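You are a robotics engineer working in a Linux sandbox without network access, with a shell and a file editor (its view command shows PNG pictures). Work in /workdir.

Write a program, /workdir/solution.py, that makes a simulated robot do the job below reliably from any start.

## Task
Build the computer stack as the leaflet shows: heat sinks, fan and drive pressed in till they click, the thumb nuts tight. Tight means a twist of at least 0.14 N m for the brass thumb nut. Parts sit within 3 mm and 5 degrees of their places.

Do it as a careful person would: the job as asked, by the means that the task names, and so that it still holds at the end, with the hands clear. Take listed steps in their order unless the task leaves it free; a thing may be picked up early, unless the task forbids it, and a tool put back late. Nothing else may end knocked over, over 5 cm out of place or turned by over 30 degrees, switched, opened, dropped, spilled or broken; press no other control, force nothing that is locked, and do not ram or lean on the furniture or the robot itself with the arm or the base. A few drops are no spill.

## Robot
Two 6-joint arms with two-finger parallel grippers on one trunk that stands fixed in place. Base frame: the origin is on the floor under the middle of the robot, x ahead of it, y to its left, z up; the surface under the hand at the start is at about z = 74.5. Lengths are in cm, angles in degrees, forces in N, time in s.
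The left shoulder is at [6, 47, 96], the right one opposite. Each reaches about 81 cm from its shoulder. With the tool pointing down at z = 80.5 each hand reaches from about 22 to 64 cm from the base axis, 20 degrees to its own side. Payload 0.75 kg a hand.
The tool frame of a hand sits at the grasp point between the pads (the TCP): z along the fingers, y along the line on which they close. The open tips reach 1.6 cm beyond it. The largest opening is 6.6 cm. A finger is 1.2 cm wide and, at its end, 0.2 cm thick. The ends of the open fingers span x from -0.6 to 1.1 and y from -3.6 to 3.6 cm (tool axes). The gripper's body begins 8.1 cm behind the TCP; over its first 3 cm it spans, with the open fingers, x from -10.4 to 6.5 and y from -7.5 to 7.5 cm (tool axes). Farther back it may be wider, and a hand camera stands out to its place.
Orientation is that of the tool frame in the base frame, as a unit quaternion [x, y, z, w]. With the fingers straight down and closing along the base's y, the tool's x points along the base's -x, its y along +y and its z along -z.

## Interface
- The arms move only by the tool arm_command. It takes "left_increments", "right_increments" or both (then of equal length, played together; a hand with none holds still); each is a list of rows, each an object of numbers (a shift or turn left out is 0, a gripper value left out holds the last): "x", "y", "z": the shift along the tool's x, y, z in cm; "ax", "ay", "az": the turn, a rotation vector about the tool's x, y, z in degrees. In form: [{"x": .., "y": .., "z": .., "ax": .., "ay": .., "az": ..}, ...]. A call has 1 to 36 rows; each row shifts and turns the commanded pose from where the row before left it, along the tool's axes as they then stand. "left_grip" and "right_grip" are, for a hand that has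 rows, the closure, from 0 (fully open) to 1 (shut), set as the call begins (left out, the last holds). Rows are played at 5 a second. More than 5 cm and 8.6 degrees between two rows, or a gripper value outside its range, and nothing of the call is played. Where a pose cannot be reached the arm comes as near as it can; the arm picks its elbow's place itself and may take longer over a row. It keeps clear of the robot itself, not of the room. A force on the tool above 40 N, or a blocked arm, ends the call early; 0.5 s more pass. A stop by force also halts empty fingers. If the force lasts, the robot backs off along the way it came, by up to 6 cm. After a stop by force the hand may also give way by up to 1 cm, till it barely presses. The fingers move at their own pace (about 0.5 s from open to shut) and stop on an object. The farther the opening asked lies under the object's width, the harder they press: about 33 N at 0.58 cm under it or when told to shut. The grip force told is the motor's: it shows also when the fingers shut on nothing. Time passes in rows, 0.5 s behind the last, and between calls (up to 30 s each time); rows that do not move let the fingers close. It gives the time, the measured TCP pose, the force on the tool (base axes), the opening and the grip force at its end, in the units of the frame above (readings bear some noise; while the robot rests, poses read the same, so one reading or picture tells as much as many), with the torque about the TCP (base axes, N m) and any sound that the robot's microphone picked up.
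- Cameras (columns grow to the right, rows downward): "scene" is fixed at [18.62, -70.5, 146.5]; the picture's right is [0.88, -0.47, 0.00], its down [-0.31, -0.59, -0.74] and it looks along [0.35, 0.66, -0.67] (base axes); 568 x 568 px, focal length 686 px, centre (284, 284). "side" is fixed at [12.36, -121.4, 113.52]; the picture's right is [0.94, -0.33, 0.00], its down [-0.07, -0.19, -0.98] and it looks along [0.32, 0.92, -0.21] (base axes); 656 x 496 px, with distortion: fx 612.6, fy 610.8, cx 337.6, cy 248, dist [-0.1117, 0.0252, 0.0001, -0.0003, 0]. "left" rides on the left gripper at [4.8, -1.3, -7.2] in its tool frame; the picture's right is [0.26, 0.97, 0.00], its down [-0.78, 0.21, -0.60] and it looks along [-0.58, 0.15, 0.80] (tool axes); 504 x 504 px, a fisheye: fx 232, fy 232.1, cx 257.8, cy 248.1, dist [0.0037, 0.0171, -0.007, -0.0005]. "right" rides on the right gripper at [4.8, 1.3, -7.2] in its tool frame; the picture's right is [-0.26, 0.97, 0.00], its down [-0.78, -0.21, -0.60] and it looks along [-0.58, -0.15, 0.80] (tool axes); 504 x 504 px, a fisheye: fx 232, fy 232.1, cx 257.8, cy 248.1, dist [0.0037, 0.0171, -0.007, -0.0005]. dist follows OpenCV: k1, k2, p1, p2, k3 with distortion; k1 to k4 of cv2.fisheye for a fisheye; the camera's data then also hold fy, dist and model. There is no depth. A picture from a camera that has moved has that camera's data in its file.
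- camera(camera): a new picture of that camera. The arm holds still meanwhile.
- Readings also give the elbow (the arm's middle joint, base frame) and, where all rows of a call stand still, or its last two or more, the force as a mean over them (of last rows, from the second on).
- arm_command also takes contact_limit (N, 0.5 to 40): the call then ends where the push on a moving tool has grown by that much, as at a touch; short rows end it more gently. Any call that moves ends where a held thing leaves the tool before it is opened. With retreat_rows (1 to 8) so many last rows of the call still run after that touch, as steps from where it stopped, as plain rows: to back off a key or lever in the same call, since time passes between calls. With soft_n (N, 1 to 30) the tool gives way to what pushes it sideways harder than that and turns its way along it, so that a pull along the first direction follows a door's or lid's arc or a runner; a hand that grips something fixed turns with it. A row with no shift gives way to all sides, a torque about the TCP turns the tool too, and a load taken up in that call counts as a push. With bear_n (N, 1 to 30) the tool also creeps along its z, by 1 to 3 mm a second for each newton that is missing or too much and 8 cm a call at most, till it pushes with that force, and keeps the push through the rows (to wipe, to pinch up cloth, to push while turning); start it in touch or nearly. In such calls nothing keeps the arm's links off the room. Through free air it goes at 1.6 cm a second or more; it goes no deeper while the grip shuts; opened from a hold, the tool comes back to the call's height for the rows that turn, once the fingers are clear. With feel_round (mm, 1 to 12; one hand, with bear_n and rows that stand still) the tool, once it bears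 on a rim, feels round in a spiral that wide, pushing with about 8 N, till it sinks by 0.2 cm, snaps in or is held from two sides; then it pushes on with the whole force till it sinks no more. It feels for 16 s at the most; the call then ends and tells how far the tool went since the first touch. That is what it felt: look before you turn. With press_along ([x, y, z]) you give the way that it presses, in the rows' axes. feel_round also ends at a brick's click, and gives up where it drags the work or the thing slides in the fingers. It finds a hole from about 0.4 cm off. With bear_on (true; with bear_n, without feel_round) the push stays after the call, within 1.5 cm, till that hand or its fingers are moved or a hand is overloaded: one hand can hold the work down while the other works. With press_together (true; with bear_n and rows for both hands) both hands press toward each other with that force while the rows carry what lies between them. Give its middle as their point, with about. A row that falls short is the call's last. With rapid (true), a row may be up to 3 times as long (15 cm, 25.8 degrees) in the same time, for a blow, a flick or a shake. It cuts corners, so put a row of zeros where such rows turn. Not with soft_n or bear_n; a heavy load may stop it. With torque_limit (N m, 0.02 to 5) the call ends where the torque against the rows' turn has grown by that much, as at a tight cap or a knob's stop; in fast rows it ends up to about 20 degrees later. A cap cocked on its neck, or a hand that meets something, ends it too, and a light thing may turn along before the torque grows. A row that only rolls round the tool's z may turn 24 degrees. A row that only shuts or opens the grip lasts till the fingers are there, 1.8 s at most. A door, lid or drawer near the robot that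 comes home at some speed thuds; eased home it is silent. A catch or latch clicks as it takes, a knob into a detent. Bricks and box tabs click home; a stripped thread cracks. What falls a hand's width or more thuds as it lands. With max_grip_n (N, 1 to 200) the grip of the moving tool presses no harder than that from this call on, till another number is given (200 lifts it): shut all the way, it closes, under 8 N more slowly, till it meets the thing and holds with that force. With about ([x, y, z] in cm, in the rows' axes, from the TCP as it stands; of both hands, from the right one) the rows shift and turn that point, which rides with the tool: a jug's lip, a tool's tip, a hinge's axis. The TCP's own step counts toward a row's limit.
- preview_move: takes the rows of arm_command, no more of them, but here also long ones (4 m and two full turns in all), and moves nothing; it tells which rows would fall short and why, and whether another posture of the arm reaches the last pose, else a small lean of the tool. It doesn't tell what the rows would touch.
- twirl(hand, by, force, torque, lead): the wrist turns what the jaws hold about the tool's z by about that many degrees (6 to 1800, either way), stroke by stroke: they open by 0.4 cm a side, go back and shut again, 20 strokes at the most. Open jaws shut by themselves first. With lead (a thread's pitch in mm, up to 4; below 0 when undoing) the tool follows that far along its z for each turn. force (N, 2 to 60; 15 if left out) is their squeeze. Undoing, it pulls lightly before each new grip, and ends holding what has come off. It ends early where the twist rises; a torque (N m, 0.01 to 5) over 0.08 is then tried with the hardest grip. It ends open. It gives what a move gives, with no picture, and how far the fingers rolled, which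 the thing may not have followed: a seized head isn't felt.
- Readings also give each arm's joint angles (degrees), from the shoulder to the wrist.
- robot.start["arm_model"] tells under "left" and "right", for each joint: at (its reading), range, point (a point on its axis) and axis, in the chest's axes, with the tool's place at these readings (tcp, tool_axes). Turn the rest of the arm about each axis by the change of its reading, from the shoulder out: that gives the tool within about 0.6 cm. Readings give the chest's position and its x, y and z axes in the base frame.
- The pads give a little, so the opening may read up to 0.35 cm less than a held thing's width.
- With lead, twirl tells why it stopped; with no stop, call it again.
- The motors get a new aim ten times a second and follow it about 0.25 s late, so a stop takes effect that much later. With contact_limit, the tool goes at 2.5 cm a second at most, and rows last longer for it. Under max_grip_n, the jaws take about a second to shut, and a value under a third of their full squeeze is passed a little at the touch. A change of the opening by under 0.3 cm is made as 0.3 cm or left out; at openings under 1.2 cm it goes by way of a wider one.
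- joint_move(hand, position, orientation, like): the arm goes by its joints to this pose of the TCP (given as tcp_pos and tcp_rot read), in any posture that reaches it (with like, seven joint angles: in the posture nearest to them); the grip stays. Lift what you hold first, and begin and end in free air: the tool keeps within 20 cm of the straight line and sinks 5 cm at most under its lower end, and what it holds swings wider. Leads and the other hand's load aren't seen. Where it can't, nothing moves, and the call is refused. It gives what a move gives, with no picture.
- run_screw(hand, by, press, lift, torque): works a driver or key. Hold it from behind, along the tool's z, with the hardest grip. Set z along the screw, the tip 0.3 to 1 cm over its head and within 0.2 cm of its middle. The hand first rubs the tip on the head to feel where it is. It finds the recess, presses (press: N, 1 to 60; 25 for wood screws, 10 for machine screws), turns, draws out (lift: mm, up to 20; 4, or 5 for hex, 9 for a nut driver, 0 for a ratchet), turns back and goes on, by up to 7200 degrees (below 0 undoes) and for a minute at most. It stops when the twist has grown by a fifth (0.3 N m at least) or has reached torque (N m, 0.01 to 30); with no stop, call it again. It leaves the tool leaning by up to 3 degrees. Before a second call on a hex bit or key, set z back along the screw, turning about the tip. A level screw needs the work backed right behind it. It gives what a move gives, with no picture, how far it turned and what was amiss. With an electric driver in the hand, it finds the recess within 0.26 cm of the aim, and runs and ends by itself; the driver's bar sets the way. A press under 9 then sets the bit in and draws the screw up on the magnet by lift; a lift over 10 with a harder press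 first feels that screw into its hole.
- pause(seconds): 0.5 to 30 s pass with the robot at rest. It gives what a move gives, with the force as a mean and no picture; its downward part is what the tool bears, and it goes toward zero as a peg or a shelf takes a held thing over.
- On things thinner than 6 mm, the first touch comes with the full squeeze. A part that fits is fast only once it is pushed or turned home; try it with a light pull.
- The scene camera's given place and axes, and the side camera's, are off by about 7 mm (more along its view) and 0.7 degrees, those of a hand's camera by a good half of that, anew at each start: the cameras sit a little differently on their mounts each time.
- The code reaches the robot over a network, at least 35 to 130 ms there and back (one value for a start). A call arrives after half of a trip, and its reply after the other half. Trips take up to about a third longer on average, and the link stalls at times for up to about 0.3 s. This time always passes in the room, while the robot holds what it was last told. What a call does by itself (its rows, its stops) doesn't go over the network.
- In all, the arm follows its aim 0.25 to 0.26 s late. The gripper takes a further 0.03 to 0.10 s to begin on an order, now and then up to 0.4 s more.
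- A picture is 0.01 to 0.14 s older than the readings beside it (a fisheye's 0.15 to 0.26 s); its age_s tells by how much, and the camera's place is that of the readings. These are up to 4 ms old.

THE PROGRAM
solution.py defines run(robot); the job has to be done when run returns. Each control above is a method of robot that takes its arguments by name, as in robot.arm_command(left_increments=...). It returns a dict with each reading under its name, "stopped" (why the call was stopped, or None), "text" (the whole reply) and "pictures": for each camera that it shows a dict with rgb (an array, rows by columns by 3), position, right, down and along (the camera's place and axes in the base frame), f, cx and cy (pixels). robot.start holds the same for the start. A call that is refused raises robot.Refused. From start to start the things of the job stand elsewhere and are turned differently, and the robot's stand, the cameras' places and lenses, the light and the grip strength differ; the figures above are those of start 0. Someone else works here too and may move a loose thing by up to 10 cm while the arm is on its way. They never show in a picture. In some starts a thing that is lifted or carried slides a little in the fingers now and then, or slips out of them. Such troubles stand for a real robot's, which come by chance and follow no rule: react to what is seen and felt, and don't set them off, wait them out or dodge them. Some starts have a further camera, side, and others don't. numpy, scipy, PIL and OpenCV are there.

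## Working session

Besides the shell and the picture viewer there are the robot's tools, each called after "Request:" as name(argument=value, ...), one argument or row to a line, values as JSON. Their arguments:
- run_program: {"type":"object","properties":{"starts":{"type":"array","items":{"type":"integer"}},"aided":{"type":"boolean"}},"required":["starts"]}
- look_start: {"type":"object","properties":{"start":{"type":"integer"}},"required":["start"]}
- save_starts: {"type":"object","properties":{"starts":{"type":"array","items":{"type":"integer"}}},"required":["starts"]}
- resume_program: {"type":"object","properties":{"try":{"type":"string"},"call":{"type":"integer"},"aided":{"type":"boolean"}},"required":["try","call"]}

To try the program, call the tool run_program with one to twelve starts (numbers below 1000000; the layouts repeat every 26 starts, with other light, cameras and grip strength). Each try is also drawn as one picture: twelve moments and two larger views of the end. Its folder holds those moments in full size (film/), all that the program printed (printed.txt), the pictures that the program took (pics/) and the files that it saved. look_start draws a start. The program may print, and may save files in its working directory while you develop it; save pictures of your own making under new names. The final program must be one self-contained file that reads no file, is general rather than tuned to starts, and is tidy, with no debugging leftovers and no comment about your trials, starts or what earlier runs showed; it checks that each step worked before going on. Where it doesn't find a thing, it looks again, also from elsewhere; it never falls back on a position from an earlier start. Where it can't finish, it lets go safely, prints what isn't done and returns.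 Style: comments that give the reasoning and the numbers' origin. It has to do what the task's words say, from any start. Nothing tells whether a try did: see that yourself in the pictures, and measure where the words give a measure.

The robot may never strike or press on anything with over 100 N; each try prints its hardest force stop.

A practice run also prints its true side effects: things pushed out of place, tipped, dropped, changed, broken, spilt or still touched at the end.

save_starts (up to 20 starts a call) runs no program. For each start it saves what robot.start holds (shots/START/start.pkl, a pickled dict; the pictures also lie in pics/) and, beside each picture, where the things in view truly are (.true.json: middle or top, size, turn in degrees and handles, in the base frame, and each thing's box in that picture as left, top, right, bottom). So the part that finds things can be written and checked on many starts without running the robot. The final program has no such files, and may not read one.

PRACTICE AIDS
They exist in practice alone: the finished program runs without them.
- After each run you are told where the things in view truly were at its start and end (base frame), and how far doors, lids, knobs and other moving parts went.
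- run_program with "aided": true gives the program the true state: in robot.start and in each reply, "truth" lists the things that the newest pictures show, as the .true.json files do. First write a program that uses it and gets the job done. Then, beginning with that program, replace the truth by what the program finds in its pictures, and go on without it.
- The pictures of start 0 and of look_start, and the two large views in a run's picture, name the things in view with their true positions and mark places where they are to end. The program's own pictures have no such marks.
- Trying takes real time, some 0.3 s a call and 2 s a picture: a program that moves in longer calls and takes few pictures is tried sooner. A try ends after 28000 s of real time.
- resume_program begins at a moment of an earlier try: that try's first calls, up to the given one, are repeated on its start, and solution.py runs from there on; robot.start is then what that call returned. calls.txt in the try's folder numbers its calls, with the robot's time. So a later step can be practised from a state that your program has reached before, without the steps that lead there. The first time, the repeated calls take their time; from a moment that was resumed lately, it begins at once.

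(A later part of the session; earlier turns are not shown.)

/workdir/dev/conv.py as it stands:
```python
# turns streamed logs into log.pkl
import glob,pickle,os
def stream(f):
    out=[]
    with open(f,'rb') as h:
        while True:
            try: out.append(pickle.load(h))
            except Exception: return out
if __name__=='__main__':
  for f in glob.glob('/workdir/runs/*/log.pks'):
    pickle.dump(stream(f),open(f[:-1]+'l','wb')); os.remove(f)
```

Request:
run_program(
  starts=[138,139,140,142,143,144],
  aided=true,
)

```text
start 138: the program ran to its end; ended at 2374 s after 1331 calls; force stops 0; side effects: none; picture: runs/042_start138/film.png
truly, at the start (base frame, cm): stack frame middle [53.2, 4.9, 78.2], turned -80.0 degrees; main board middle [39.3, 7.9, 76.2], turned -86.0 degrees; add-on board middle [45.6, 24.3, 76.2], turned -93.0 degrees; vented top panel middle [54.8, 23.9, 75.8], turned -93.0 degrees; long spacer middle [45.3, 13.2, 76.0], turned -178.0 degrees; short spacer middle [38.3, -24.4, 75.6], turned -91.0 degrees; long spacer middle [55.7, -7.4, 76.0], turned 145.0 degrees; short spacer middle [28.8, 13.3, 75.6], turned -45.0 degrees; long spacer middle [48.9, -19.4, 76.6], turned 91.0 degrees; short spacer middle [57.0, -20.6, 75.6], turned 141.0 degrees; long spacer middle [44.0, 0.8, 76.0], turned 111.0 degrees; short spacer middle [49.1, -10.4, 75.6], turned -10.0 degrees; large heat sink middle [36.3, -0.3, 75.3], turned 116.0 degrees; small heat sink middle [45.1, -5.5, 75.2], turned -77.0 degrees; small fan middle [29.6, -13.7, 75.1], turned 176.0 degrees; finned drive middle [40.4, 13.6, 75.1], turned 65.0 degrees
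truly, at the end (base frame, cm): stack frame middle [40.2, 12.1, 78.2], turned -67.0 degrees; main board middle [40.1, 12.0, 77.1], turned -67.0 degrees; add-on board middle [40.2, 12.1, 79.1], turned -68.0 degrees; vented top panel middle [40.2, 12.0, 81.1], turned -68.0 degrees; long spacer middle [36.1, 16.4, 77.1], turned 100.0 degrees; short spacer middle [40.1, 18.1, 79.8], turned 50.0 degrees; long spacer middle [40.1, 18.0, 77.1], turned -58.0 degrees; short spacer middle [36.1, 16.4, 79.8], turned 149.0 degrees; long spacer middle [40.3, 6.0, 77.1], turned 83.0 degrees; short spacer middle [44.4, 7.7, 79.8], turned 155.0 degrees; long spacer middle [44.4, 7.7, 77.1], turned 160.0 degrees; short spacer middle [40.3, 6.0, 79.8], turned -34.0 degrees; large heat sink middle [40.7, 13.4, 77.3], turned -157.0 degrees; small heat sink middle [41.6, 9.2, 77.2], turned -68.0 degrees; small fan middle [39.3, 14.2, 79.4], turned 22.0 degrees; finned drive middle [41.2, 9.6, 79.4], turned -68.0 degrees
main board: the main board was in the way
long spacer: the long spacer slipped out of the fingers
add-on board: the add-on board slipped out of the fingers
fan: the fan slipped out of the fingers
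drive: the drive slipped out of the fingers
top panel: the top panel slipped out of the fingers
thumb nut: the thumb nut slipped out of the fingers
thumb nut: the thumb nut slipped out of the fingers
calls 1332 sim 2374 real 1978 cpu 333 mem 282

start 139: the program ran to its end; ended at 2558 s after 1417 calls; force stops 1, the hardest at 40 N; side effects: none; picture: runs/042_start139/film.png
truly, at the start (base frame, cm): stack frame middle [49.5, 10.0, 78.2], turned -90.0 degrees; main board middle [36.4, 23.4, 75.4], turned -13.0 degrees; add-on board middle [41.3, 36.0, 76.2], turned -92.0 degrees; vented top panel middle [50.5, 35.8, 75.8], turned -92.0 degrees; long spacer middle [29.5, -17.9, 76.0], turned -94.0 degrees; short spacer middle [51.5, -12.6, 76.2], turned -172.0 degrees; long spacer middle [58.3, 20.9, 76.0], turned -126.0 degrees; short spacer middle [38.6, -12.7, 75.6], turned -124.0 degrees; long spacer middle [70.8, -19.7, 76.0], turned 101.0 degrees; short spacer middle [59.9, -7.3, 75.6], turned 168.0 degrees; long spacer middle [28.8, -14.1, 76.0], turned 175.0 degrees; short spacer middle [55.7, -15.0, 75.6], turned -126.0 degrees; large heat sink middle [41.8, 7.8, 75.3], turned 1.0 degrees; small heat sink middle [41.5, -17.6, 75.2], turned -79.0 degrees; small fan middle [58.8, 0.2, 75.1], turned -161.0 degrees; finned drive middle [36.7, 6.4, 75.1], turned -19.0 degrees
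truly, at the end (base frame, cm): stack frame middle [46.6, 18.7, 78.2], turned -121.0 degrees; main board middle [46.5, 18.6, 77.1], turned -121.0 degrees; add-on board middle [46.5, 18.7, 79.1], turned -121.0 degrees; vented top panel middle [46.5, 18.7, 81.1], turned -122.0 degrees; long spacer middle [51.3, 22.3, 77.1], turned -15.0 degrees; short spacer middle [47.6, 24.6, 79.8], turned -30.0 degrees; long spacer middle [47.6, 24.6, 77.1], turned 127.0 degrees; short spacer middle [41.7, 15.1, 79.8], turned 160.0 degrees; long spacer middle [45.5, 12.7, 77.1], turned 83.0 degrees; short spacer middle [45.5, 12.8, 79.8], turned 153.0 degrees; long spacer middle [41.8, 15.1, 77.1], turned 95.0 degrees; short spacer middle [51.3, 22.3, 79.8], turned -23.0 degrees; large heat sink middle [47.9, 19.0, 77.3], turned 59.0 degrees; small fan middle [47.7, 20.6, 79.4], turned 59.0 degrees; finned drive middle [45.1, 16.4, 79.4], turned -122.0 degrees; brass thumb nut middle [45.5, 12.7, 81.8], turned 94.0 degrees
main board: the main board slipped out of the fingers
add-on board: the add-on board slipped out of the fingers
fan: the fan slipped out of the fingers
drive: the drive slipped out of the fingers
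thumb nut: the thumb nut slipped out of the fingers
thumb nut: the thumb nut slipped out of the fingers
thumb nut: the thumb nut slipped out of the fingers
thumb nut: the thumb nut can't be reached
thumb nut: the thumb nut can't be reached
thumb nut: the thumb nut can't be reached
thumb nut: the thumb nut slipped out of the fingers
calls 1418 sim 2558 real 2114 cpu 338 mem 286

start 140: the program ran to its end; ended at 1903 s after 1239 calls; force stops 0; side effects: none; picture: runs/042_start140/film.png
truly, at the start (base frame, cm): stack frame middle [47.1, 28.7, 78.2], turned -91.0 degrees; main board middle [30.2, 37.9, 75.4], turned 162.0 degrees; add-on board middle [38.1, 50.8, 76.2], turned -79.0 degrees; vented top panel middle [47.2, 52.5, 75.8], turned -79.0 degrees; long spacer middle [35.7, 2.8, 76.6], turned 52.0 degrees; short spacer middle [51.6, -8.5, 75.6], turned 142.0 degrees; long spacer middle [58.3, -8.1, 76.0], turned 48.0 degrees; short spacer middle [26.5, 18.4, 75.6], turned -18.0 degrees; long spacer middle [27.0, 1.8, 76.0], turned -85.0 degrees; short spacer middle [30.8, 18.7, 75.6], turned 74.0 degrees; long spacer middle [50.5, 16.4, 76.0], turned -23.0 degrees; short spacer middle [59.1, 4.6, 75.6], turned -146.0 degrees; large heat sink middle [59.1, 24.5, 75.3], turned 32.0 degrees; small heat sink middle [59.0, -2.7, 75.2], turned 150.0 degrees; small fan middle [38.9, 20.1, 75.1], turned -97.0 degrees; finned drive middle [38.2, 31.0, 75.1], turned 8.0 degrees
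truly, at the end (base frame, cm): stack frame middle [47.1, 28.7, 78.2], turned -91.0 degrees; main board middle [47.1, 28.7, 77.1], turned -91.0 degrees; add-on board middle [47.0, 28.8, 79.1], turned -91.0 degrees; vented top panel middle [47.2, 52.5, 75.8], turned -79.0 degrees; long spacer middle [45.0, 34.4, 77.1], turned 6.0 degrees; short spacer middle [51.6, -8.5, 75.6], turned 142.0 degrees; long spacer middle [49.2, 23.0, 77.1], turned 27.0 degrees; short spacer middle [26.5, 18.4, 75.6], turned -18.0 degrees; long spacer middle [49.4, 34.3, 77.1], turned 124.0 degrees; short spacer middle [30.8, 18.7, 75.6], turned 74.0 degrees; long spacer middle [44.8, 23.2, 77.1], turned 142.0 degrees; short spacer middle [59.1, 4.6, 75.6], turned -146.0 degrees; large heat sink middle [48.1, 29.7, 77.3], turned 179.0 degrees; small heat sink middle [47.2, 25.5, 77.2], turned -90.0 degrees; small fan middle [58.0, 28.9, 75.1], turned -91.0 degrees; finned drive middle [38.2, 31.0, 75.1], turned 8.0 degrees
main board: the main board isn't where it was
main board: the main board slipped out of the fingers
add-on board: the add-on board slipped out of the fingers
fan: the fan slipped out of the fingers
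fan: the fan couldn't be taken upright
fan: the fan couldn't be taken upright
fan: the fan couldn't be taken upright
fan: the fan couldn't be taken upright
fan: the fan couldn't be taken upright
fan: the fan couldn't be taken upright
fan: the fan couldn't be taken upright
fan: the fan couldn't be taken upright
fan: the fan couldn't be taken upright
not done: fan, drive, short spacer, short spacer, short spacer, short spacer, top panel, thumb nut, thumb nut, thumb nut, thumb nut
calls 1240 sim 1903 real 1560 cpu 358 mem 277

start 142: the program ran to its end; ended at 3083 s after 1553 calls; force stops 1, the hardest at 40 N; side effects: none; picture: runs/042_start142/film.png
truly, at the start (base frame, cm): stack frame middle [44.7, 6.2, 78.2], turned -179.0 degrees; main board middle [32.4, 22.3, 75.4], turned 69.0 degrees; add-on board middle [52.2, 36.8, 76.2], turned -86.0 degrees; vented top panel middle [61.4, 37.5, 75.8], turned -86.0 degrees; long spacer middle [27.1, -12.4, 76.0], turned -17.0 degrees; short spacer middle [35.0, -13.3, 75.6], turned -39.0 degrees; long spacer middle [29.5, 1.3, 76.0], turned 147.0 degrees; short spacer middle [35.1, -16.8, 75.6], turned 67.0 degrees; long spacer middle [32.2, 5.5, 76.0], turned -133.0 degrees; short spacer middle [52.7, 16.6, 75.6], turned -141.0 degrees; long spacer middle [58.4, 6.7, 76.0], turned -112.0 degrees; short spacer middle [55.2, 11.2, 75.6], turned -18.0 degrees; large heat sink middle [61.9, 12.9, 75.3], turned -18.0 degrees; small heat sink middle [46.7, 17.8, 75.2], turned -37.0 degrees; small fan middle [44.6, 23.5, 75.1], turned -8.0 degrees; finned drive middle [41.4, 15.7, 75.1], turned 17.0 degrees
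truly, at the end (base frame, cm): stack frame middle [38.0, 17.2, 78.2], turned 124.0 degrees; main board middle [37.9, 17.2, 77.1], turned 124.0 degrees; add-on board middle [38.0, 17.2, 79.1], turned 124.0 degrees; vented top panel middle [38.0, 17.2, 81.1], turned 124.0 degrees; long spacer middle [36.6, 23.1, 77.1], turned 169.0 degrees; short spacer middle [36.7, 23.1, 79.8], turned 88.0 degrees; long spacer middle [33.1, 20.6, 77.1], turned -144.0 degrees; short spacer middle [39.3, 11.3, 79.8], turned 68.0 degrees; long spacer middle [42.9, 13.7, 77.1], turned 124.0 degrees; short spacer middle [42.9, 13.9, 79.8], turned 32.0 degrees; long spacer middle [39.3, 11.3, 77.1], turned -156.0 degrees; short spacer middle [33.0, 20.7, 79.8], turned 154.0 degrees; large heat sink middle [37.7, 15.8, 77.3], turned -146.0 degrees; small heat sink middle [36.0, 19.8, 77.2], turned 34.0 degrees; small fan middle [39.3, 15.3, 79.4], turned -56.0 degrees; finned drive middle [36.5, 19.5, 79.4], turned 124.0 degrees
small heat sink: the small heat sink slipped out of the fingers
long spacer: the long spacer slipped out of the fingers
long spacer: the long spacer can't be reached
long spacer: the long spacer can't be reached
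long spacer: the fan was in the way
add-on board: the add-on board slipped out of the fingers
fan: the fan slipped out of the fingers
fan: the fan isn't where it was
drive: the drive slipped out of the fingers
thumb nut: the thumb nut slipped out of the fingers
thumb nut: the thumb nut slipped out of the fingers
thumb nut: the thumb nut can't be reached
thumb nut: the thumb nut slipped out of the fingers
calls 1554 sim 3083 real 2477 cpu 605 mem 332

start 143: the program ran to its end; ended at 2902 s after 1672 calls; force stops 0; side effects: none; picture: runs/042_start143/film.png
truly, at the start (base frame, cm): stack frame middle [50.1, 7.3, 78.2], turned 82.0 degrees; main board middle [33.5, 17.7, 75.4], turned -91.0 degrees; add-on board middle [41.6, 30.5, 76.2], turned -99.0 degrees; vented top panel middle [50.7, 29.0, 75.8], turned -99.0 degrees; long spacer middle [49.6, -15.6, 76.6], turned 110.0 degrees; short spacer middle [66.5, -10.9, 75.6], turned -65.0 degrees; long spacer middle [29.2, -22.2, 76.0], turned 30.0 degrees; short spacer middle [42.7, -9.3, 75.6], turned 112.0 degrees; long spacer middle [40.6, -13.2, 76.0], turned -73.0 degrees; short spacer middle [34.6, -19.5, 75.6], turned 115.0 degrees; long spacer middle [58.5, 3.3, 76.0], turned -133.0 degrees; short spacer middle [37.0, -24.7, 75.6], turned 178.0 degrees; large heat sink middle [62.3, -9.1, 75.3], turned -7.0 degrees; small heat sink middle [57.6, -4.5, 75.2], turned 132.0 degrees; small fan middle [64.8, 7.5, 75.1], turned -74.0 degrees; finned drive middle [43.2, 19.0, 75.1], turned 88.0 degrees
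truly, at the end (base frame, cm): stack frame middle [44.0, 14.2, 78.2], turned 21.0 degrees; main board middle [44.0, 14.2, 77.1], turned 21.0 degrees; add-on board middle [44.0, 14.3, 79.1], turned 21.0 degrees; vented top panel middle [44.0, 14.2, 81.1], turned -159.0 degrees; long spacer middle [50.0, 14.2, 77.1], turned 177.0 degrees; short spacer middle [38.0, 14.2, 79.8], turned 107.0 degrees; long spacer middle [38.0, 14.2, 77.1], turned -69.0 degrees; short spacer middle [48.4, 18.3, 79.8], turned -177.0 degrees; long spacer middle [39.6, 10.2, 77.1], turned -127.0 degrees; short spacer middle [39.6, 10.2, 79.8], turned 68.0 degrees; long spacer middle [48.4, 18.3, 77.1], turned -65.0 degrees; short spacer middle [50.0, 14.2, 79.8], turned -114.0 degrees; large heat sink middle [42.7, 14.8, 77.3], turned 111.0 degrees; small heat sink middle [46.9, 15.6, 77.2], turned 21.0 degrees; small fan middle [41.9, 13.4, 79.4], turned 111.0 degrees; finned drive middle [46.5, 15.2, 79.4], turned -159.0 degrees
main board: the main board slipped out of the fingers
large heat sink: the large heat sink slipped out of the fingers
add-on board: the add-on board slipped out of the fingers
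add-on board: the fingers missed the add-on board
add-on board: the fingers missed the add-on board
add-on board: the fingers missed the add-on board
add-on board: the fingers missed the add-on board
fan: the fan slipped out of the fingers
drive: the drive slipped out of the fingers
drive: the fingers missed the drive
drive: the fingers missed the drive
drive: the drive couldn't be taken upright
short spacer: the short spacer slipped out of the fingers
short spacer: the short spacer slipped out of the fingers
thumb nut: the thumb nut slipped out of the fingers
calls 1673 sim 2902 real 2269 cpu 437 mem 287

start 144: the program ran to its end; ended at 2321 s after 1327 calls; force stops 0; side effects: none; picture: runs/042_start144/film.png
truly, at the start (base frame, cm): stack frame middle [36.7, 8.1, 78.2], turned 105.0 degrees; main board middle [28.2, 28.1, 76.8], turned 0.0 degrees; add-on board middle [39.9, 31.1, 76.2], turned -89.0 degrees; vented top panel middle [49.1, 31.2, 75.8], turned -89.0 degrees; long spacer middle [53.9, -0.1, 76.0], turned -70.0 degrees; short spacer middle [37.4, -3.0, 75.6], turned 22.0 degrees; long spacer middle [27.5, 8.1, 76.0], turned 164.0 degrees; short spacer middle [61.7, -22.3, 75.6], turned -85.0 degrees; long spacer middle [49.3, -0.2, 76.0], turned 105.0 degrees; short spacer middle [37.4, -10.0, 75.6], turned 119.0 degrees; long spacer middle [38.8, -29.0, 76.0], turned -36.0 degrees; short spacer middle [44.8, -16.5, 76.2], turned 132.0 degrees; large heat sink middle [32.3, -18.5, 75.3], turned 138.0 degrees; small heat sink middle [25.6, -27.4, 75.2], turned 108.0 degrees; small fan middle [53.2, 5.4, 75.1], turned -170.0 degrees; finned drive middle [52.5, 17.0, 75.1], turned 20.0 degrees
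truly, at the end (base frame, cm): stack frame middle [36.9, 10.3, 78.2], turned 85.0 degrees; main board middle [36.9, 10.3, 77.1], turned 86.0 degrees; add-on board middle [36.9, 10.3, 79.1], turned 86.0 degrees; vented top panel middle [36.9, 10.3, 81.1], turned -95.0 degrees; long spacer middle [35.2, 16.1, 77.1], turned 122.0 degrees; short spacer middle [38.7, 4.6, 79.8], turned -150.0 degrees; long spacer middle [38.6, 4.6, 77.1], turned 100.0 degrees; short spacer middle [35.2, 16.1, 79.8], turned 95.0 degrees; long spacer middle [34.3, 4.9, 77.1], turned 104.0 degrees; short spacer middle [39.6, 15.7, 79.8], turned -99.0 degrees; long spacer middle [39.6, 15.7, 77.1], turned 109.0 degrees; short spacer middle [34.3, 4.9, 79.8], turned 114.0 degrees; large heat sink middle [35.8, 9.4, 77.3], turned -94.0 degrees; small heat sink middle [36.9, 13.5, 77.2], turned 86.0 degrees; small fan middle [36.7, 8.0, 79.4], turned 176.0 degrees; finned drive middle [37.1, 13.0, 79.4], turned -94.0 degrees
large heat sink: the large heat sink slipped out of the fingers
fan: the fan slipped out of the fingers
drive: the drive slipped out of the fingers
drive: the drive has slid in the fingers
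short spacer: the short spacer isn't where it was
thumb nut: the thumb nut slipped out of the fingers
thumb nut: the thumb nut slipped out of the fingers
thumb nut: the thumb nut slipped out of the fingers
calls 1328 sim 2321 real 1898 cpu 303 mem 284
```

```bash
cd /workdir && python dev/conv.py >/dev/null 2>&1; F='DROP\|TRUTH\|perched\|trouble\|grasp\|rest \|flipped\|call '; grep "$F" runs/042_start140/notes.txt | grep -A24 "DROP fan" | cut -c1-150; for s in 139 142; do echo $s; grep "$F" runs/042_start$s/notes.txt | grep -B5 -A3 "call arm" | cut -c1-190; done
```

```text
309 t586 DROP fan frame [50.14 30.11 83.22]
313 t589 TRUTH [([57.2, 29.3, 75.1], 180)]
316 t592 trouble the fan slipped out of the fingers
320 t601 flipped fan [0. 0. 1.] [-0. -0. -1.]
320 t601 grasp left fan [57.3  29.72 75.1 ] 35.31 5.00
328 t612 rest left fan [58.  29.5 75.7] 0.08
336 t622 grasp left fan [57.98 29.47 75.1 ] 35.29 5.00
344 t633 rest left fan [58.  29.5 75.7] 0.08
352 t644 grasp left fan [58.23 29.38 75.1 ] 35.30 5.00
360 t654 rest left fan [58.  29.5 75.7] 0.08
368 t665 grasp left fan [58.2  29.34 75.1 ] 35.29 5.00
376 t676 rest left fan [58.  29.5 75.7] 0.07
384 t687 grasp left fan [58.   29.57 75.1 ] 35.30 5.00
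392 t697 rest left fan [58.  29.5 75.7] 0.07
400 t709 grasp left fan [58.65 29.37 75.1 ] 35.29 5.00
408 t720 rest left fan [58.  29.5 75.7] 0.08
414 t730 trouble the fan couldn't be taken upright
416 t731 grasp left fan [58.01 29.5  75.1 ] 35.30 5.00
424 t741 rest left fan [58.  29.5 75.7] 0.07
432 t752 grasp left fan [58.02 29.39 75.1 ] 35.29 5.00
440 t763 rest left fan [58.  29.5 75.7] 8.04
448 t776 grasp left fan [58.14 29.41 75.1 ] 35.29 5.00
456 t786 rest left fan [58.  29.5 75.7] 0.08
464 t797 grasp left fan [58.33 29.31 75.1 ] 35.30 5.00
472 t808 rest left fan [58.  29.5 75.7] 0.08
139
69 t155 DROP main board top panel [47.73 32.72 80.07]
73 t160 TRUTH [([47.4, 33.3, 77.0], 2)]
76 t163 trouble the main board slipped out of the fingers
80 t176 grasp left main board [47.51 33.02 76.89] 0.14 1.96
101 t207 grasp left large heat sink [30.96 12.9  75.3 ] 0.46 0.04
127 t243 call arm_command None heard: snap
131 t253 grasp right small heat sink [ 41.23 -17.93  75.21] 6.01 0.03
139 t263 rest right small heat sink [32.5 -2.  74.5] 0.03
148 t281 grasp left small heat sink [32.52 -1.91 75.2 ] 0.95 0.03
175 t331 call arm_command None heard: snap
178 t337 grasp left long spacer [58.38 20.56 75.98] 0.00 0.10
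200 t386 grasp right long spacer [ 28.61 -14.23  76.  ] 6.00 0.04
208 t395 rest right long spacer [29.5 -3.5 74.5] 0.03
217 t415 grasp left long spacer [29.76 -3.12 76.  ] 0.00 0.05
238 t452 grasp right long spacer [ 29.27 -18.03  76.  ] 6.00 0.07
242 t457 call arm_command stopped in row 1 (right hand): the force on the tool passed its limit at 40 N (the readings are from after the stop); the commanded pose is now the measured one sto
243 t459 call arm_command None stops so far: 1, the hardest at 40 N
245 t461 call arm_command None stops so far: 1, the hardest at 40 N
246 t461 rest right long spacer [29.5 -3.5 74.5] 0.00
247 t463 call arm_command None stops so far: 1, the hardest at 40 N
248 t465 call arm_command None stops so far: 1, the hardest at 40 N
249 t466 call arm_command None stops so far: 1, the hardest at 40 N
250 t467 call arm_command None stops so far: 1, the hardest at 40 N
251 t468 call arm_command None stops so far: 1, the hardest at 40 N
252 t470 call arm_command None stops so far: 1, the hardest at 40 N
253 t475 call arm_command None stops so far: 1, the hardest at 40 N
254 t480 call arm_command None stops so far: 1, the hardest at 40 N
255 t480 grasp left long spacer [29.5  -3.54 76.  ] 0.00 0.06
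256 t481 call arm_command None stops so far: 1, the hardest at 40 N
257 t482 call arm_command None stops so far: 1, the hardest at 40 N
258 t484 call arm_command None stops so far: 1, the hardest at 40 N
259 t485 call arm_command None stops so far: 1, the hardest at 40 N
260 t487 call arm_command None stops so far: 1, the hardest at 40 N
262 t493 call arm_command None stops so far: 1, the hardest at 40 N
264 t495 call arm_command None stops so far: 1, the hardest at 40 N
265 t496 call arm_command None stops so far: 1, the hardest at 40 N
266 t498 call arm_command None stops so far: 1, the hardest at 40 N
267 t499 call arm_command None stops so far: 1, the hardest at 40 N
269 t500 call arm_command None stops so far: 1, the hardest at 40 N
270 t502 call arm_command None stops so far: 1, the hardest at 40 N
271 t504 call arm_command None stops so far: 1, the hardest at 40 N
272 t505 call arm_command None stops so far: 1, the hardest at 40 N
273 t507 call arm_command None stops so far: 1, the hardest at 40 N
274 t508 call arm_command None stops so far: 1, the hardest at 40 N
275 t510 call arm_command None stops so far: 1, the hardest at 40 N
276 t512 call arm_command None stops so far: 1, the hardest at 40 N
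277 t513 call arm_command None stops so far: 1, the hardest at 40 N
279 t518 call arm_command None stops so far: 1, the hardest at 40 N
280 t523 call arm_command None stops so far: 1, the hardest at 40 N
281 t523 grasp right long spacer [ 70.66 -20.19  76.  ] 10.03 37.96
282 t525 call arm_command None stops so far: 1, the hardest at 40 N
283 t526 call arm_command None stops so far: 1, the hardest at 40 N
284 t528 call arm_command None stops so far: 1, the hardest at 40 N
285 t529 call arm_command None stops so far: 1, the hardest at 40 N
286 t530 call arm_command None stops so far: 1, the hardest at 40 N
287 t532 call arm_command None stops so far: 1, the hardest at 40 N
289 t536 call arm_command None stops so far: 1, the hardest at 40 N
290 t536 rest right long spacer [43.   5.5 74.5] 0.44
291 t538 call arm_command None stops so far: 1, the hardest at 40 N
292 t540 call arm_command None stops so far: 1, the hardest at 40 N
293 t542 call arm_command None stops so far: 1, the hardest at 40 N
294 t543 call arm_command None stops so far: 1, the hardest at 40 N
295 t544 call arm_command None stops so far: 1, the hardest at 40 N
296 t546 call arm_command None stops so far: 1, the hardest at 40 N
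297 t553 call arm_command None stops so far: 1, the hardest at 40 N
298 t558 call arm_command None stops so far: 1, the hardest at 40 N
299 t558 grasp left long spacer [43.1   5.54 76.  ] 0.00 0.10
300 t560 call arm_command None stops so far: 1, the hardest at 40 N
301 t561 call arm_command None stops so far: 1, the hardest at 40 N
302 t562 call arm_command None stops so far: 1, the hardest at 40 N
303 t563 call arm_command None stops so far: 1, the hardest at 40 N
304 t565 call arm_command None stops so far: 1, the hardest at 40 N
306 t569 call arm_command None stops so far: 1, the hardest at 40 N
308 t571 call arm_command None stops so far: 1, the hardest at 40 N
309 t572 call arm_command None stops so far: 1, the hardest at 40 N
310 t573 call arm_command None stops so far: 1, the hardest at 40 N
311 t575 call arm_command None stops so far: 1, the hardest at 40 N
312 t576 call arm_command None stops so far: 1, the hardest at 40 N
313 t579 call arm_command None stops so far: 1, the hardest at 40 N
314 t580 call arm_command None stops so far: 1, the hardest at 40 N
315 t581 call arm_command None stops so far: 1, the hardest at 40 N
316 t583 call arm_command None stops so far: 1, the hardest at 40 N
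317 t584 call arm_command None stops so far: 1, the hardest at 40 N
319 t589 call arm_command None stops so far: 1, the hardest at 40 N
320 t589 grasp left add-on board [41.52 35.84 76.11] 0.03 0.49
321 t590 call arm_command None stops so far: 1, the hardest at 40 N
322 t592 call arm_command None stops so far: 1, the hardest at 40 N
323 t593 call arm_command None stops so far: 1, the hardest at 40 N
324 t594 call arm_command None stops so far: 1, the hardest at 40 N
325 t596 call arm_command None stops so far: 1, the hardest at 40 N
327 t599 call arm_command None stops so far: 1, the hardest at 40 N
327 t599 DROP add-on board top panel [51.23 30.01 80.19]
328 t600 call arm_command None stops so far: 1, the hardest at 40 N
329 t602 call arm_command None stops so far: 1, the hardest at 40 N
330 t603 call arm_command None stops so far: 1, the hardest at 40 N
331 t603 TRUTH [([51.0, 30.4, 77.8], 12)]
332 t604 call arm_command None stops so far: 1, the hardest at 40 N
333 t606 call arm_command None stops so far: 1, the hardest at 40 N
334 t607 call joint_move None stops so far: 1, the hardest at 40 N
334 t607 trouble the add-on board slipped out of the fingers
335 t610 call arm_command None stops so far: 1, the hardest at 40 N
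337 t620 call arm_command None stops so far: 1, the hardest at 40 N
338 t620 grasp left add-on board [51.18 30.1  77.68] 0.17 12.04
339 t623 call arm_command None stops so far: 1, the hardest at 40 N
340 t624 call arm_command None stops so far: 1, the hardest at 40 N
341 t625 call arm_command None stops so far: 1, the hardest at 40 N
342 t626 call arm_command None stops so far: 1, the hardest at 40 N
343 t628 call arm_command None stops so far: 1, the hardest at 40 N
344 t629 call arm_command None stops so far: 1, the hardest at 40 N
346 t634 call arm_command None stops so far: 1, the hardest at 40 N
348 t637 call arm_command None stops so far: 1, the hardest at 40 N
349 t638 call arm_command None stops so far: 1, the hardest at 40 N
351 t640 call arm_command None stops so far: 1, the hardest at 40 N
352 t641 call arm_command None stops so far: 1, the hardest at 40 N
353 t642 call arm_command None stops so far: 1, the hardest at 40 N
354 t643 call arm_command None stops so far: 1, the hardest at 40 N
355 t644 call arm_command None stops so far: 1, the hardest at 40 N
356 t646 call arm_command None stops so far: 1, the hardest at 40 N
357 t647 call arm_command None stops so far: 1, the hardest at 40 N
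358 t649 call arm_command None stops so far: 1, the hardest at 40 N
359 t650 call arm_command None stops so far: 1, the hardest at 40 N
360 t652 call arm_command None stops so far: 1, the hardest at 40 N
361 t654 call arm_command None stops so far: 1, the hardest at 40 N
362 t654 call arm_command None stops so far: 1, the hardest at 40 N
364 t660 call arm_command None stops so far: 1, the hardest at 40 N
365 t666 call arm_command None stops so far: 1, the hardest at 40 N
366 t666 grasp right fan [58.72 -0.14 75.1 ] 10.86 43.94
367 t667 call arm_command None stops so far: 1, the hardest at 40 N
368 t668 call arm_command None stops so far: 1, the hardest at 40 N
369 t670 call arm_command None stops so far: 1, the hardest at 40 N
370 t671 call arm_command None stops so far: 1, the hardest at 40 N
371 t673 call arm_command None stops so far: 1, the hardest at 40 N
373 t682 call arm_command None stops so far: 1, the hardest at 40 N
374 t685 call arm_command None stops so far: 1, the hardest at 40 N
375 t685 rest right fan [31.  -2.  74.5] 0.45
376 t687 call arm_command None stops so far: 1, the hardest at 40 N
377 t689 call arm_command None stops so far: 1, the hardest at 40 N
378 t690 call arm_command None stops so far: 1, the hardest at 40 N
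379 t691 call arm_command None stops so far: 1, the hardest at 40 N
380 t692 call arm_command None stops so far: 1, the hardest at 40 N
381 t694 call arm_command None stops so far: 1, the hardest at 40 N
382 t702 call arm_command None stops so far: 1, the hardest at 40 N
383 t704 call arm_command None stops so far: 1, the hardest at 40 N
384 t709 call arm_command None stops so far: 1, the hardest at 40 N
385 t709 grasp left fan [31.03 -2.02 75.1 ] 0.05 0.03
386 t711 call arm_command None stops so far: 1, the hardest at 40 N
387 t712 call arm_command None stops so far: 1, the hardest at 40 N
388 t713 call arm_command None stops so far: 1, the hardest at 40 N
389 t715 call arm_command None stops so far: 1, the hardest at 40 N
390 t716 call arm_command None stops so far: 1, the hardest at 40 N
392 t720 call arm_command None stops so far: 1, the hardest at 40 N
392 t720 DROP fan frame [49.7  13.54 83.22]
393 t723 call arm_command None stops so far: 1, the hardest at 40 N
394 t724 call arm_command None stops so far: 1, the hardest at 40 N
395 t725 call arm_command None stops so far: 1, the hardest at 40 N
396 t725 TRUTH [([48.8, 19.5, 79.9], 154)]
397 t726 call arm_command None stops so far: 1, the hardest at 40 N
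398 t728 call arm_command None stops so far: 1, the hardest at 40 N
399 t728 call joint_move None stops so far: 1, the hardest at 40 N
399 t728 trouble the fan slipped out of the fingers
400 t730 call arm_command None stops so far: 1, the hardest at 40 N
402 t737 call arm_command None stops so far: 1, the hardest at 40 N
404 t747 call arm_command None stops so far: 1, the hardest at 40 N
405 t749 call arm_command None stops so far: 1, the hardest at 40 N
406 t749 perched fan 1.55 [48.84 19.24 79.71] [-0. -0. -1.]
407 t760 call arm_command None stops so far: 1, the hardest at 40 N
409 t766 call arm_command None stops so far: 1, the hardest at 40 N
411 t776 call arm_command None stops so far: 1, the hardest at 40 N
412 t779 call arm_command None stops so far: 1, the hardest at 40 N
413 t779 grasp left fan [48.86 19.24 79.71] 11.68 37.00
414 t781 call arm_command None stops so far: 1, the hardest at 40 N
415 t782 call arm_command None stops so far: 1, the hardest at 40 N
416 t784 call arm_command None stops so far: 1, the hardest at 40 N
417 t785 call arm_command None stops so far: 1, the hardest at 40 N
418 t787 call arm_command None stops so far: 1, the hardest at 40 N
420 t797 call arm_command None stops so far: 1, the hardest at 40 N
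421 t797 rest left fan [37.3  22.52 76.5 ] 0.54
422 t801 call arm_command None stops so far: 1, the hardest at 40 N
423 t802 call arm_command None stops so far: 1, the hardest at 40 N
424 t804 call arm_command None stops so far: 1, the hardest at 40 N
425 t805 call arm_command None stops so far: 1, the hardest at 40 N
426 t806 call arm_command None stops so far: 1, the hardest at 40 N
427 t808 call arm_command None stops so far: 1, the hardest at 40 N
428 t809 call arm_command None stops so far: 1, the hardest at 40 N
429 t817 call arm_command None stops so far: 1, the hardest at 40 N
430 t819 call arm_command None stops so far: 1, the hardest at 40 N
432 t822 call arm_command None stops so far: 1, the hardest at 40 N
433 t822 grasp left fan [36.96 22.21 76.5 ] 10.09 37.00
434 t824 call arm_command None stops so far: 1, the hardest at 40 N
435 t825 call arm_command None stops so far: 1, the hardest at 40 N
436 t827 call arm_command None stops so far: 1, the hardest at 40 N
437 t828 call arm_command None stops so far: 1, the hardest at 40 N
438 t830 call arm_command None stops so far: 1, the hardest at 40 N
440 t839 call arm_command None stops so far: 1, the hardest at 40 N
441 t840 call arm_command None stops so far: 1, the hardest at 40 N
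442 t840 rest left fan [35.5 22.  74.5] 0.30
443 t843 call arm_command None stops so far: 1, the hardest at 40 N
444 t845 call arm_command None stops so far: 1, the hardest at 40 N
445 t846 call arm_command None stops so far: 1, the hardest at 40 N
446 t847 call arm_command None stops so far: 1, the hardest at 40 N
447 t848 call arm_command None stops so far: 1, the hardest at 40 N
448 t850 call arm_command None stops so far: 1, the hardest at 40 N
449 t851 call arm_command None stops so far: 1, the hardest at 40 N
450 t855 call arm_command None stops so far: 1, the hardest at 40 N
451 t855 grasp left fan [35.5  21.92 75.1 ] 0.01 0.03
452 t857 call arm_command None stops so far: 1, the hardest at 40 N
453 t858 call arm_command None stops so far: 1, the hardest at 40 N
454 t860 call arm_command None stops so far: 1, the hardest at 40 N
< truncated lines 235-1964 >
...310 t2628 call arm_command None stops so far: 1, the hardest at 40 N
1311 t2629 call arm_command None stops so far: 1, the hardest at 40 N
1312 t2630 call arm_command None stops so far: 1, the hardest at 40 N
1313 t2631 call arm_command None stops so far: 1, the hardest at 40 N
1314 t2632 call arm_command None stops so far: 1, the hardest at 40 N
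1315 t2633 call arm_command None stops so far: 1, the hardest at 40 N
1316 t2634 call arm_command None stops so far: 1, the hardest at 40 N
1317 t2635 call arm_command None stops so far: 1, the hardest at 40 N
1318 t2636 call arm_command None stops so far: 1, the hardest at 40 N
1319 t2637 call arm_command None stops so far: 1, the hardest at 40 N
1320 t2638 call joint_move None stops so far: 1, the hardest at 40 N
1321 t2639 call arm_command None stops so far: 1, the hardest at 40 N
1323 t2648 call arm_command None stops so far: 1, the hardest at 40 N
1324 t2652 call arm_command None stops so far: 1, the hardest at 40 N
1325 t2652 grasp right thumb nut [ 37.39 -23.77  75.09] 6.00 0.04
1326 t2654 call arm_command None stops so far: 1, the hardest at 40 N
1327 t2655 call arm_command None stops so far: 1, the hardest at 40 N
1328 t2656 call arm_command None stops so far: 1, the hardest at 40 N
1329 t2658 call arm_command None stops so far: 1, the hardest at 40 N
1330 t2659 call arm_command None stops so far: 1, the hardest at 40 N
1332 t2663 call arm_command None stops so far: 1, the hardest at 40 N
1333 t2663 rest right thumb nut [32.5 -2.  74.5] 0.02
1334 t2666 call arm_command None stops so far: 1, the hardest at 40 N
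1335 t2668 call arm_command None stops so far: 1, the hardest at 40 N
1336 t2669 call arm_command None stops so far: 1, the hardest at 40 N
1337 t2670 call arm_command None stops so far: 1, the hardest at 40 N
1338 t2671 call arm_command None stops so far: 1, the hardest at 40 N
1339 t2673 call arm_command None stops so far: 1, the hardest at 40 N
1340 t2678 call arm_command None stops so far: 1, the hardest at 40 N
1341 t2683 call arm_command None stops so far: 1, the hardest at 40 N
1342 t2683 grasp left thumb nut [32.66 -1.86 75.1 ] 0.00 0.00
1343 t2686 call arm_command None stops so far: 1, the hardest at 40 N
1344 t2688 call arm_command None stops so far: 1, the hardest at 40 N
1345 t2689 call arm_command None stops so far: 1, the hardest at 40 N
1346 t2690 call arm_command None stops so far: 1, the hardest at 40 N
1347 t2692 call arm_command None stops so far: 1, the hardest at 40 N
1349 t2695 call arm_command None stops so far: 1, the hardest at 40 N
1349 t2695 DROP thumb nut frame [44.72  8.11 83.22]
1350 t2696 call arm_command None stops so far: 1, the hardest at 40 N
1351 t2697 call arm_command None stops so far: 1, the hardest at 40 N
1352 t2698 call arm_command None stops so far: 1, the hardest at 40 N
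1353 t2698 TRUTH []
1354 t2699 call arm_command None stops so far: 1, the hardest at 40 N
1355 t2700 call arm_command None stops so far: 1, the hardest at 40 N
1356 t2701 call joint_move None stops so far: 1, the hardest at 40 N
1356 t2701 trouble the thumb nut slipped out of the fingers
1357 t2703 call arm_command None stops so far: 1, the hardest at 40 N
1359 t2708 call arm_command None stops so far: 1, the hardest at 40 N
1360 t2712 call arm_command None stops so far: 1, the hardest at 40 N
1362 t2718 call arm_command None stops so far: 1, the hardest at 40 N
1363 t2718 trouble the thumb nut can't be reached
1364 t2728 call arm_command None stops so far: 1, the hardest at 40 N
1365 t2732 call arm_command None stops so far: 1, the hardest at 40 N
1367 t2735 call arm_command None stops so far: 1, the hardest at 40 N
1368 t2736 call arm_command None stops so far: 1, the hardest at 40 N
1369 t2737 call arm_command None stops so far: 1, the hardest at 40 N
1370 t2740 call arm_command None stops so far: 1, the hardest at 40 N
1371 t2741 call arm_command None stops so far: 1, the hardest at 40 N
1372 t2742 call arm_command None stops so far: 1, the hardest at 40 N
1373 t2743 call arm_command None stops so far: 1, the hardest at 40 N
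1374 t2744 call arm_command None stops so far: 1, the hardest at 40 N
1376 t2751 call arm_command None stops so far: 1, the hardest at 40 N
1377 t2751 grasp left thumb nut [50.14 -2.54 75.43] 43.95 35.00
1378 t2753 call arm_command None stops so far: 1, the hardest at 40 N
1379 t2754 call arm_command None stops so far: 1, the hardest at 40 N
1380 t2756 call arm_command None stops so far: 1, the hardest at 40 N
1381 t2758 call arm_command None stops so far: 1, the hardest at 40 N
1382 t2758 call arm_command None stops so far: 1, the hardest at 40 N
1383 t2760 call arm_command None stops so far: 1, the hardest at 40 N
1385 t2770 call arm_command None stops so far: 1, the hardest at 40 N
1386 t2773 call arm_command None stops so far: 1, the hardest at 40 N
1387 t2773 rest left thumb nut [41.5   4.6  75.45] 0.46
1388 t2777 call arm_command None stops so far: 1, the hardest at 40 N
1389 t2779 call arm_command None stops so far: 1, the hardest at 40 N
1390 t2780 call arm_command None stops so far: 1, the hardest at 40 N
1391 t2781 call arm_command None stops so far: 1, the hardest at 40 N
1392 t2782 call arm_command None stops so far: 1, the hardest at 40 N
1393 t2784 call arm_command None stops so far: 1, the hardest at 40 N
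1394 t2792 call arm_command None stops so far: 1, the hardest at 40 N
1395 t2799 call arm_command None stops so far: 1, the hardest at 40 N
1396 t2799 flipped thumb nut [1. 0. 0.] [1. 0. 0.]
1396 t2799 grasp right thumb nut [41.32  4.1  75.45] 36.50 25.00
1397 t2804 call arm_command None stops so far: 1, the hardest at 40 N
1398 t2805 call arm_command None stops so far: 1, the hardest at 40 N
1399 t2807 call arm_command None stops so far: 1, the hardest at 40 N
1400 t2808 call arm_command None stops so far: 1, the hardest at 40 N
1401 t2810 call arm_command None stops so far: 1, the hardest at 40 N
1403 t2820 call arm_command None stops so far: 1, the hardest at 40 N
1404 t2823 call arm_command None stops so far: 1, the hardest at 40 N
1405 t2823 rest right thumb nut [33.7   0.02 75.45] 2.04
1406 t2827 call arm_command None stops so far: 1, the hardest at 40 N
1407 t2829 call arm_command None stops so far: 1, the hardest at 40 N
1408 t2831 call arm_command None stops so far: 1, the hardest at 40 N
1409 t2832 call arm_command None stops so far: 1, the hardest at 40 N
1410 t2832 call arm_command None stops so far: 1, the hardest at 40 N
1411 t2834 call arm_command None stops so far: 1, the hardest at 40 N
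1412 t2842 call arm_command None stops so far: 1, the hardest at 40 N
1413 t2844 call arm_command None stops so far: 1, the hardest at 40 N
1414 t2844 grasp right thumb nut [33.93 -0.43 75.45] 10.28 37.00
1415 t2848 call arm_command None stops so far: 1, the hardest at 40 N
1416 t2849 call arm_command None stops so far: 1, the hardest at 40 N
1417 t2851 call arm_command None stops so far: 1, the hardest at 40 N
1418 t2852 call arm_command None stops so far: 1, the hardest at 40 N
1419 t2854 call arm_command stopped in row 5 (right hand): the held thing left the tool; the commanded pose is now the measured one stops so far: 1, the hardest at 40 N | stopped in row 5 (r
1420 t2856 call arm_command None stops so far: 1, the hardest at 40 N
1421 t2857 call joint_move None stops so far: 1, the hardest at 40 N
1421 t2857 trouble the thumb nut slipped out of the fingers
1422 t2861 call arm_command None stops so far: 1, the hardest at 40 N
1424 t2864 call arm_command None stops so far: 1, the hardest at 40 N
1426 t2866 call arm_command None stops so far: 1, the hardest at 40 N
1428 t2868 call arm_command None stops so far: 1, the hardest at 40 N
1430 t2870 call arm_command None stops so far: 1, the hardest at 40 N
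1432 t2874 call arm_command None stops so far: 1, the hardest at 40 N
1433 t2879 call arm_command None stops so far: 1, the hardest at 40 N
1435 t2882 call arm_command None stops so far: 1, the hardest at 40 N
1437 t2884 call arm_command None stops so far: 1, the hardest at 40 N
1439 t2885 call arm_command None stops so far: 1, the hardest at 40 N
1441 t2889 call arm_command None stops so far: 1, the hardest at 40 N
1443 t2890 call arm_command None stops so far: 1, the hardest at 40 N
1445 t2910 call arm_command None stops so far: 1, the hardest at 40 N
1446 t2910 grasp left thumb nut [33.5  -0.07 75.1 ] 0.00 0.01
1447 t2913 call arm_command None stops so far: 1, the hardest at 40 N
1448 t2915 call arm_command None stops so far: 1, the hardest at 40 N
1449 t2916 call arm_command None stops so far: 1, the hardest at 40 N
1450 t2917 call arm_command None stops so far: 1, the hardest at 40 N
1451 t2918 call arm_command None stops so far: 1, the hardest at 40 N
1453 t2926 call arm_command None stops so far: 1, the hardest at 40 N
1455 t2928 call arm_command None stops so far: 1, the hardest at 40 N
1457 t2929 call arm_command None stops so far: 1, the hardest at 40 N
1458 t2930 call arm_command None stops so far: 1, the hardest at 40 N
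1459 t2932 call arm_command None stops so far: 1, the hardest at 40 N
1460 t2936 call arm_command None stops so far: 1, the hardest at 40 N
1461 t2937 call arm_command None stops so far: 1, the hardest at 40 N
1462 t2938 call arm_command None stops so far: 1, the hardest at 40 N
1463 t2939 call arm_command None stops so far: 1, the hardest at 40 N
1464 t2940 call arm_command None stops so far: 1, the hardest at 40 N
1466 t2951 call arm_command None stops so far: 1, the hardest at 40 N
1467 t2956 call arm_command None stops so far: 1, the hardest at 40 N
1468 t2957 call arm_command None stops so far: 1, the hardest at 40 N
1469 t2958 call arm_command None stops so far: 1, the hardest at 40 N
1470 t2960 call arm_command None stops so far: 1, the hardest at 40 N
1472 t2961 call arm_command None stops so far: 1, the hardest at 40 N
1473 t2962 call arm_command None stops so far: 1, the hardest at 40 N
1474 t2963 call arm_command None stops so far: 1, the hardest at 40 N
1475 t2968 call arm_command None stops so far: 1, the hardest at 40 N
1476 t2970 call arm_command None stops so far: 1, the hardest at 40 N
1477 t2974 call arm_command None stops so far: 1, the hardest at 40 N
1479 t2975 call arm_command None stops so far: 1, the hardest at 40 N
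1480 t2980 call arm_command None stops so far: 1, the hardest at 40 N
1481 t2981 call arm_command None stops so far: 1, the hardest at 40 N
1482 t2986 call arm_command None stops so far: 1, the hardest at 40 N
1484 t2987 call arm_command None stops so far: 1, the hardest at 40 N
1485 t2988 call arm_command None stops so far: 1, the hardest at 40 N
1486 t2989 call arm_command None stops so far: 1, the hardest at 40 N
1487 t2993 call arm_command None stops so far: 1, the hardest at 40 N
1488 t2994 call arm_command None stops so far: 1, the hardest at 40 N
1489 t2998 call arm_command None stops so far: 1, the hardest at 40 N
1491 t2999 call arm_command None stops so far: 1, the hardest at 40 N
1492 t3004 call arm_command None stops so far: 1, the hardest at 40 N
1493 t3005 call arm_command None stops so far: 1, the hardest at 40 N
1494 t3009 call arm_command None stops so far: 1, the hardest at 40 N
1496 t3011 call arm_command None stops so far: 1, the hardest at 40 N
1497 t3012 call arm_command None stops so far: 1, the hardest at 40 N
1498 t3015 call arm_command None stops so far: 1, the hardest at 40 N
1499 t3016 call arm_command None stops so far: 1, the hardest at 40 N
1500 t3021 call arm_command None stops so far: 1, the hardest at 40 N
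1502 t3022 call arm_command None stops so far: 1, the hardest at 40 N
1503 t3023 call arm_command None stops so far: 1, the hardest at 40 N
1504 t3026 call arm_command stopped in row 10 (left hand): the torque grew by the amount asked; the commanded pose is now the measured one stops so far: 1, the hardest at 40 N | stopped in r
1505 t3027 call arm_command None stops so far: 1, the hardest at 40 N
1506 t3030 call arm_command None stops so far: 1, the hardest at 40 N
1508 t3031 call arm_command None stops so far: 1, the hardest at 40 N
1509 t3032 call arm_command None stops so far: 1, the hardest at 40 N
1510 t3033 call arm_command None stops so far: 1, the hardest at 40 N
1511 t3034 call arm_command None stops so far: 1, the hardest at 40 N
1512 t3035 call arm_command None stops so far: 1, the hardest at 40 N
1513 t3036 call arm_command None stops so far: 1, the hardest at 40 N
1514 t3037 call arm_command None stops so far: 1, the hardest at 40 N
1515 t3038 call arm_command None stops so far: 1, the hardest at 40 N
1516 t3040 call arm_command None stops so far: 1, the hardest at 40 N
1518 t3041 call arm_command None stops so far: 1, the hardest at 40 N
1519 t3042 call arm_command None stops so far: 1, the hardest at 40 N
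1520 t3043 call arm_command None stops so far: 1, the hardest at 40 N
1521 t3044 call arm_command None stops so far: 1, the hardest at 40 N
1522 t3045 call arm_command None stops so far: 1, the hardest at 40 N
1523 t3046 call arm_command None stops so far: 1, the hardest at 40 N
1524 t3047 call arm_command None stops so far: 1, the hardest at 40 N
1525 t3049 call arm_command None stops so far: 1, the hardest at 40 N
1527 t3050 call arm_command None stops so far: 1, the hardest at 40 N
1528 t3051 call arm_command None stops so far: 1, the hardest at 40 N
1529 t3052 call arm_command None stops so far: 1, the hardest at 40 N
1530 t3053 call arm_command None stops so far: 1, the hardest at 40 N
1531 t3054 call arm_command None stops so far: 1, the hardest at 40 N
1532 t3055 call arm_command None stops so far: 1, the hardest at 40 N
1533 t3056 call arm_command None stops so far: 1, the hardest at 40 N
1534 t3057 call arm_command None stops so far: 1, the hardest at 40 N
1535 t3058 call arm_command None stops so far: 1, the hardest at 40 N
1536 t3060 call arm_command None stops so far: 1, the hardest at 40 N
1538 t3061 call arm_command None stops so far: 1, the hardest at 40 N
1539 t3062 call arm_command None stops so far: 1, the hardest at 40 N
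1540 t3063 call arm_command None stops so far: 1, the hardest at 40 N
1541 t3064 call arm_command None stops so far: 1, the hardest at 40 N
1542 t3065 call arm_command None stops so far: 1, the hardest at 40 N
1543 t3066 call arm_command None stops so far: 1, the hardest at 40 N
1544 t3067 call arm_command None stops so far: 1, the hardest at 40 N
1545 t3068 call arm_command None stops so far: 1, the hardest at 40 N
1546 t3069 call arm_command None stops so far: 1, the hardest at 40 N
1547 t3070 call arm_command None stops so far: 1, the hardest at 40 N
1548 t3072 call arm_command None stops so far: 1, the hardest at 40 N
1549 t3072 call joint_move None stops so far: 1, the hardest at 40 N
1550 t3074 call arm_command None stops so far: 1, the hardest at 40 N
1552 t3082 call arm_command None stops so far: 1, the hardest at 40 N
1553 t3083 call arm_command None stops so far: 1, the hardest at 40 N
```

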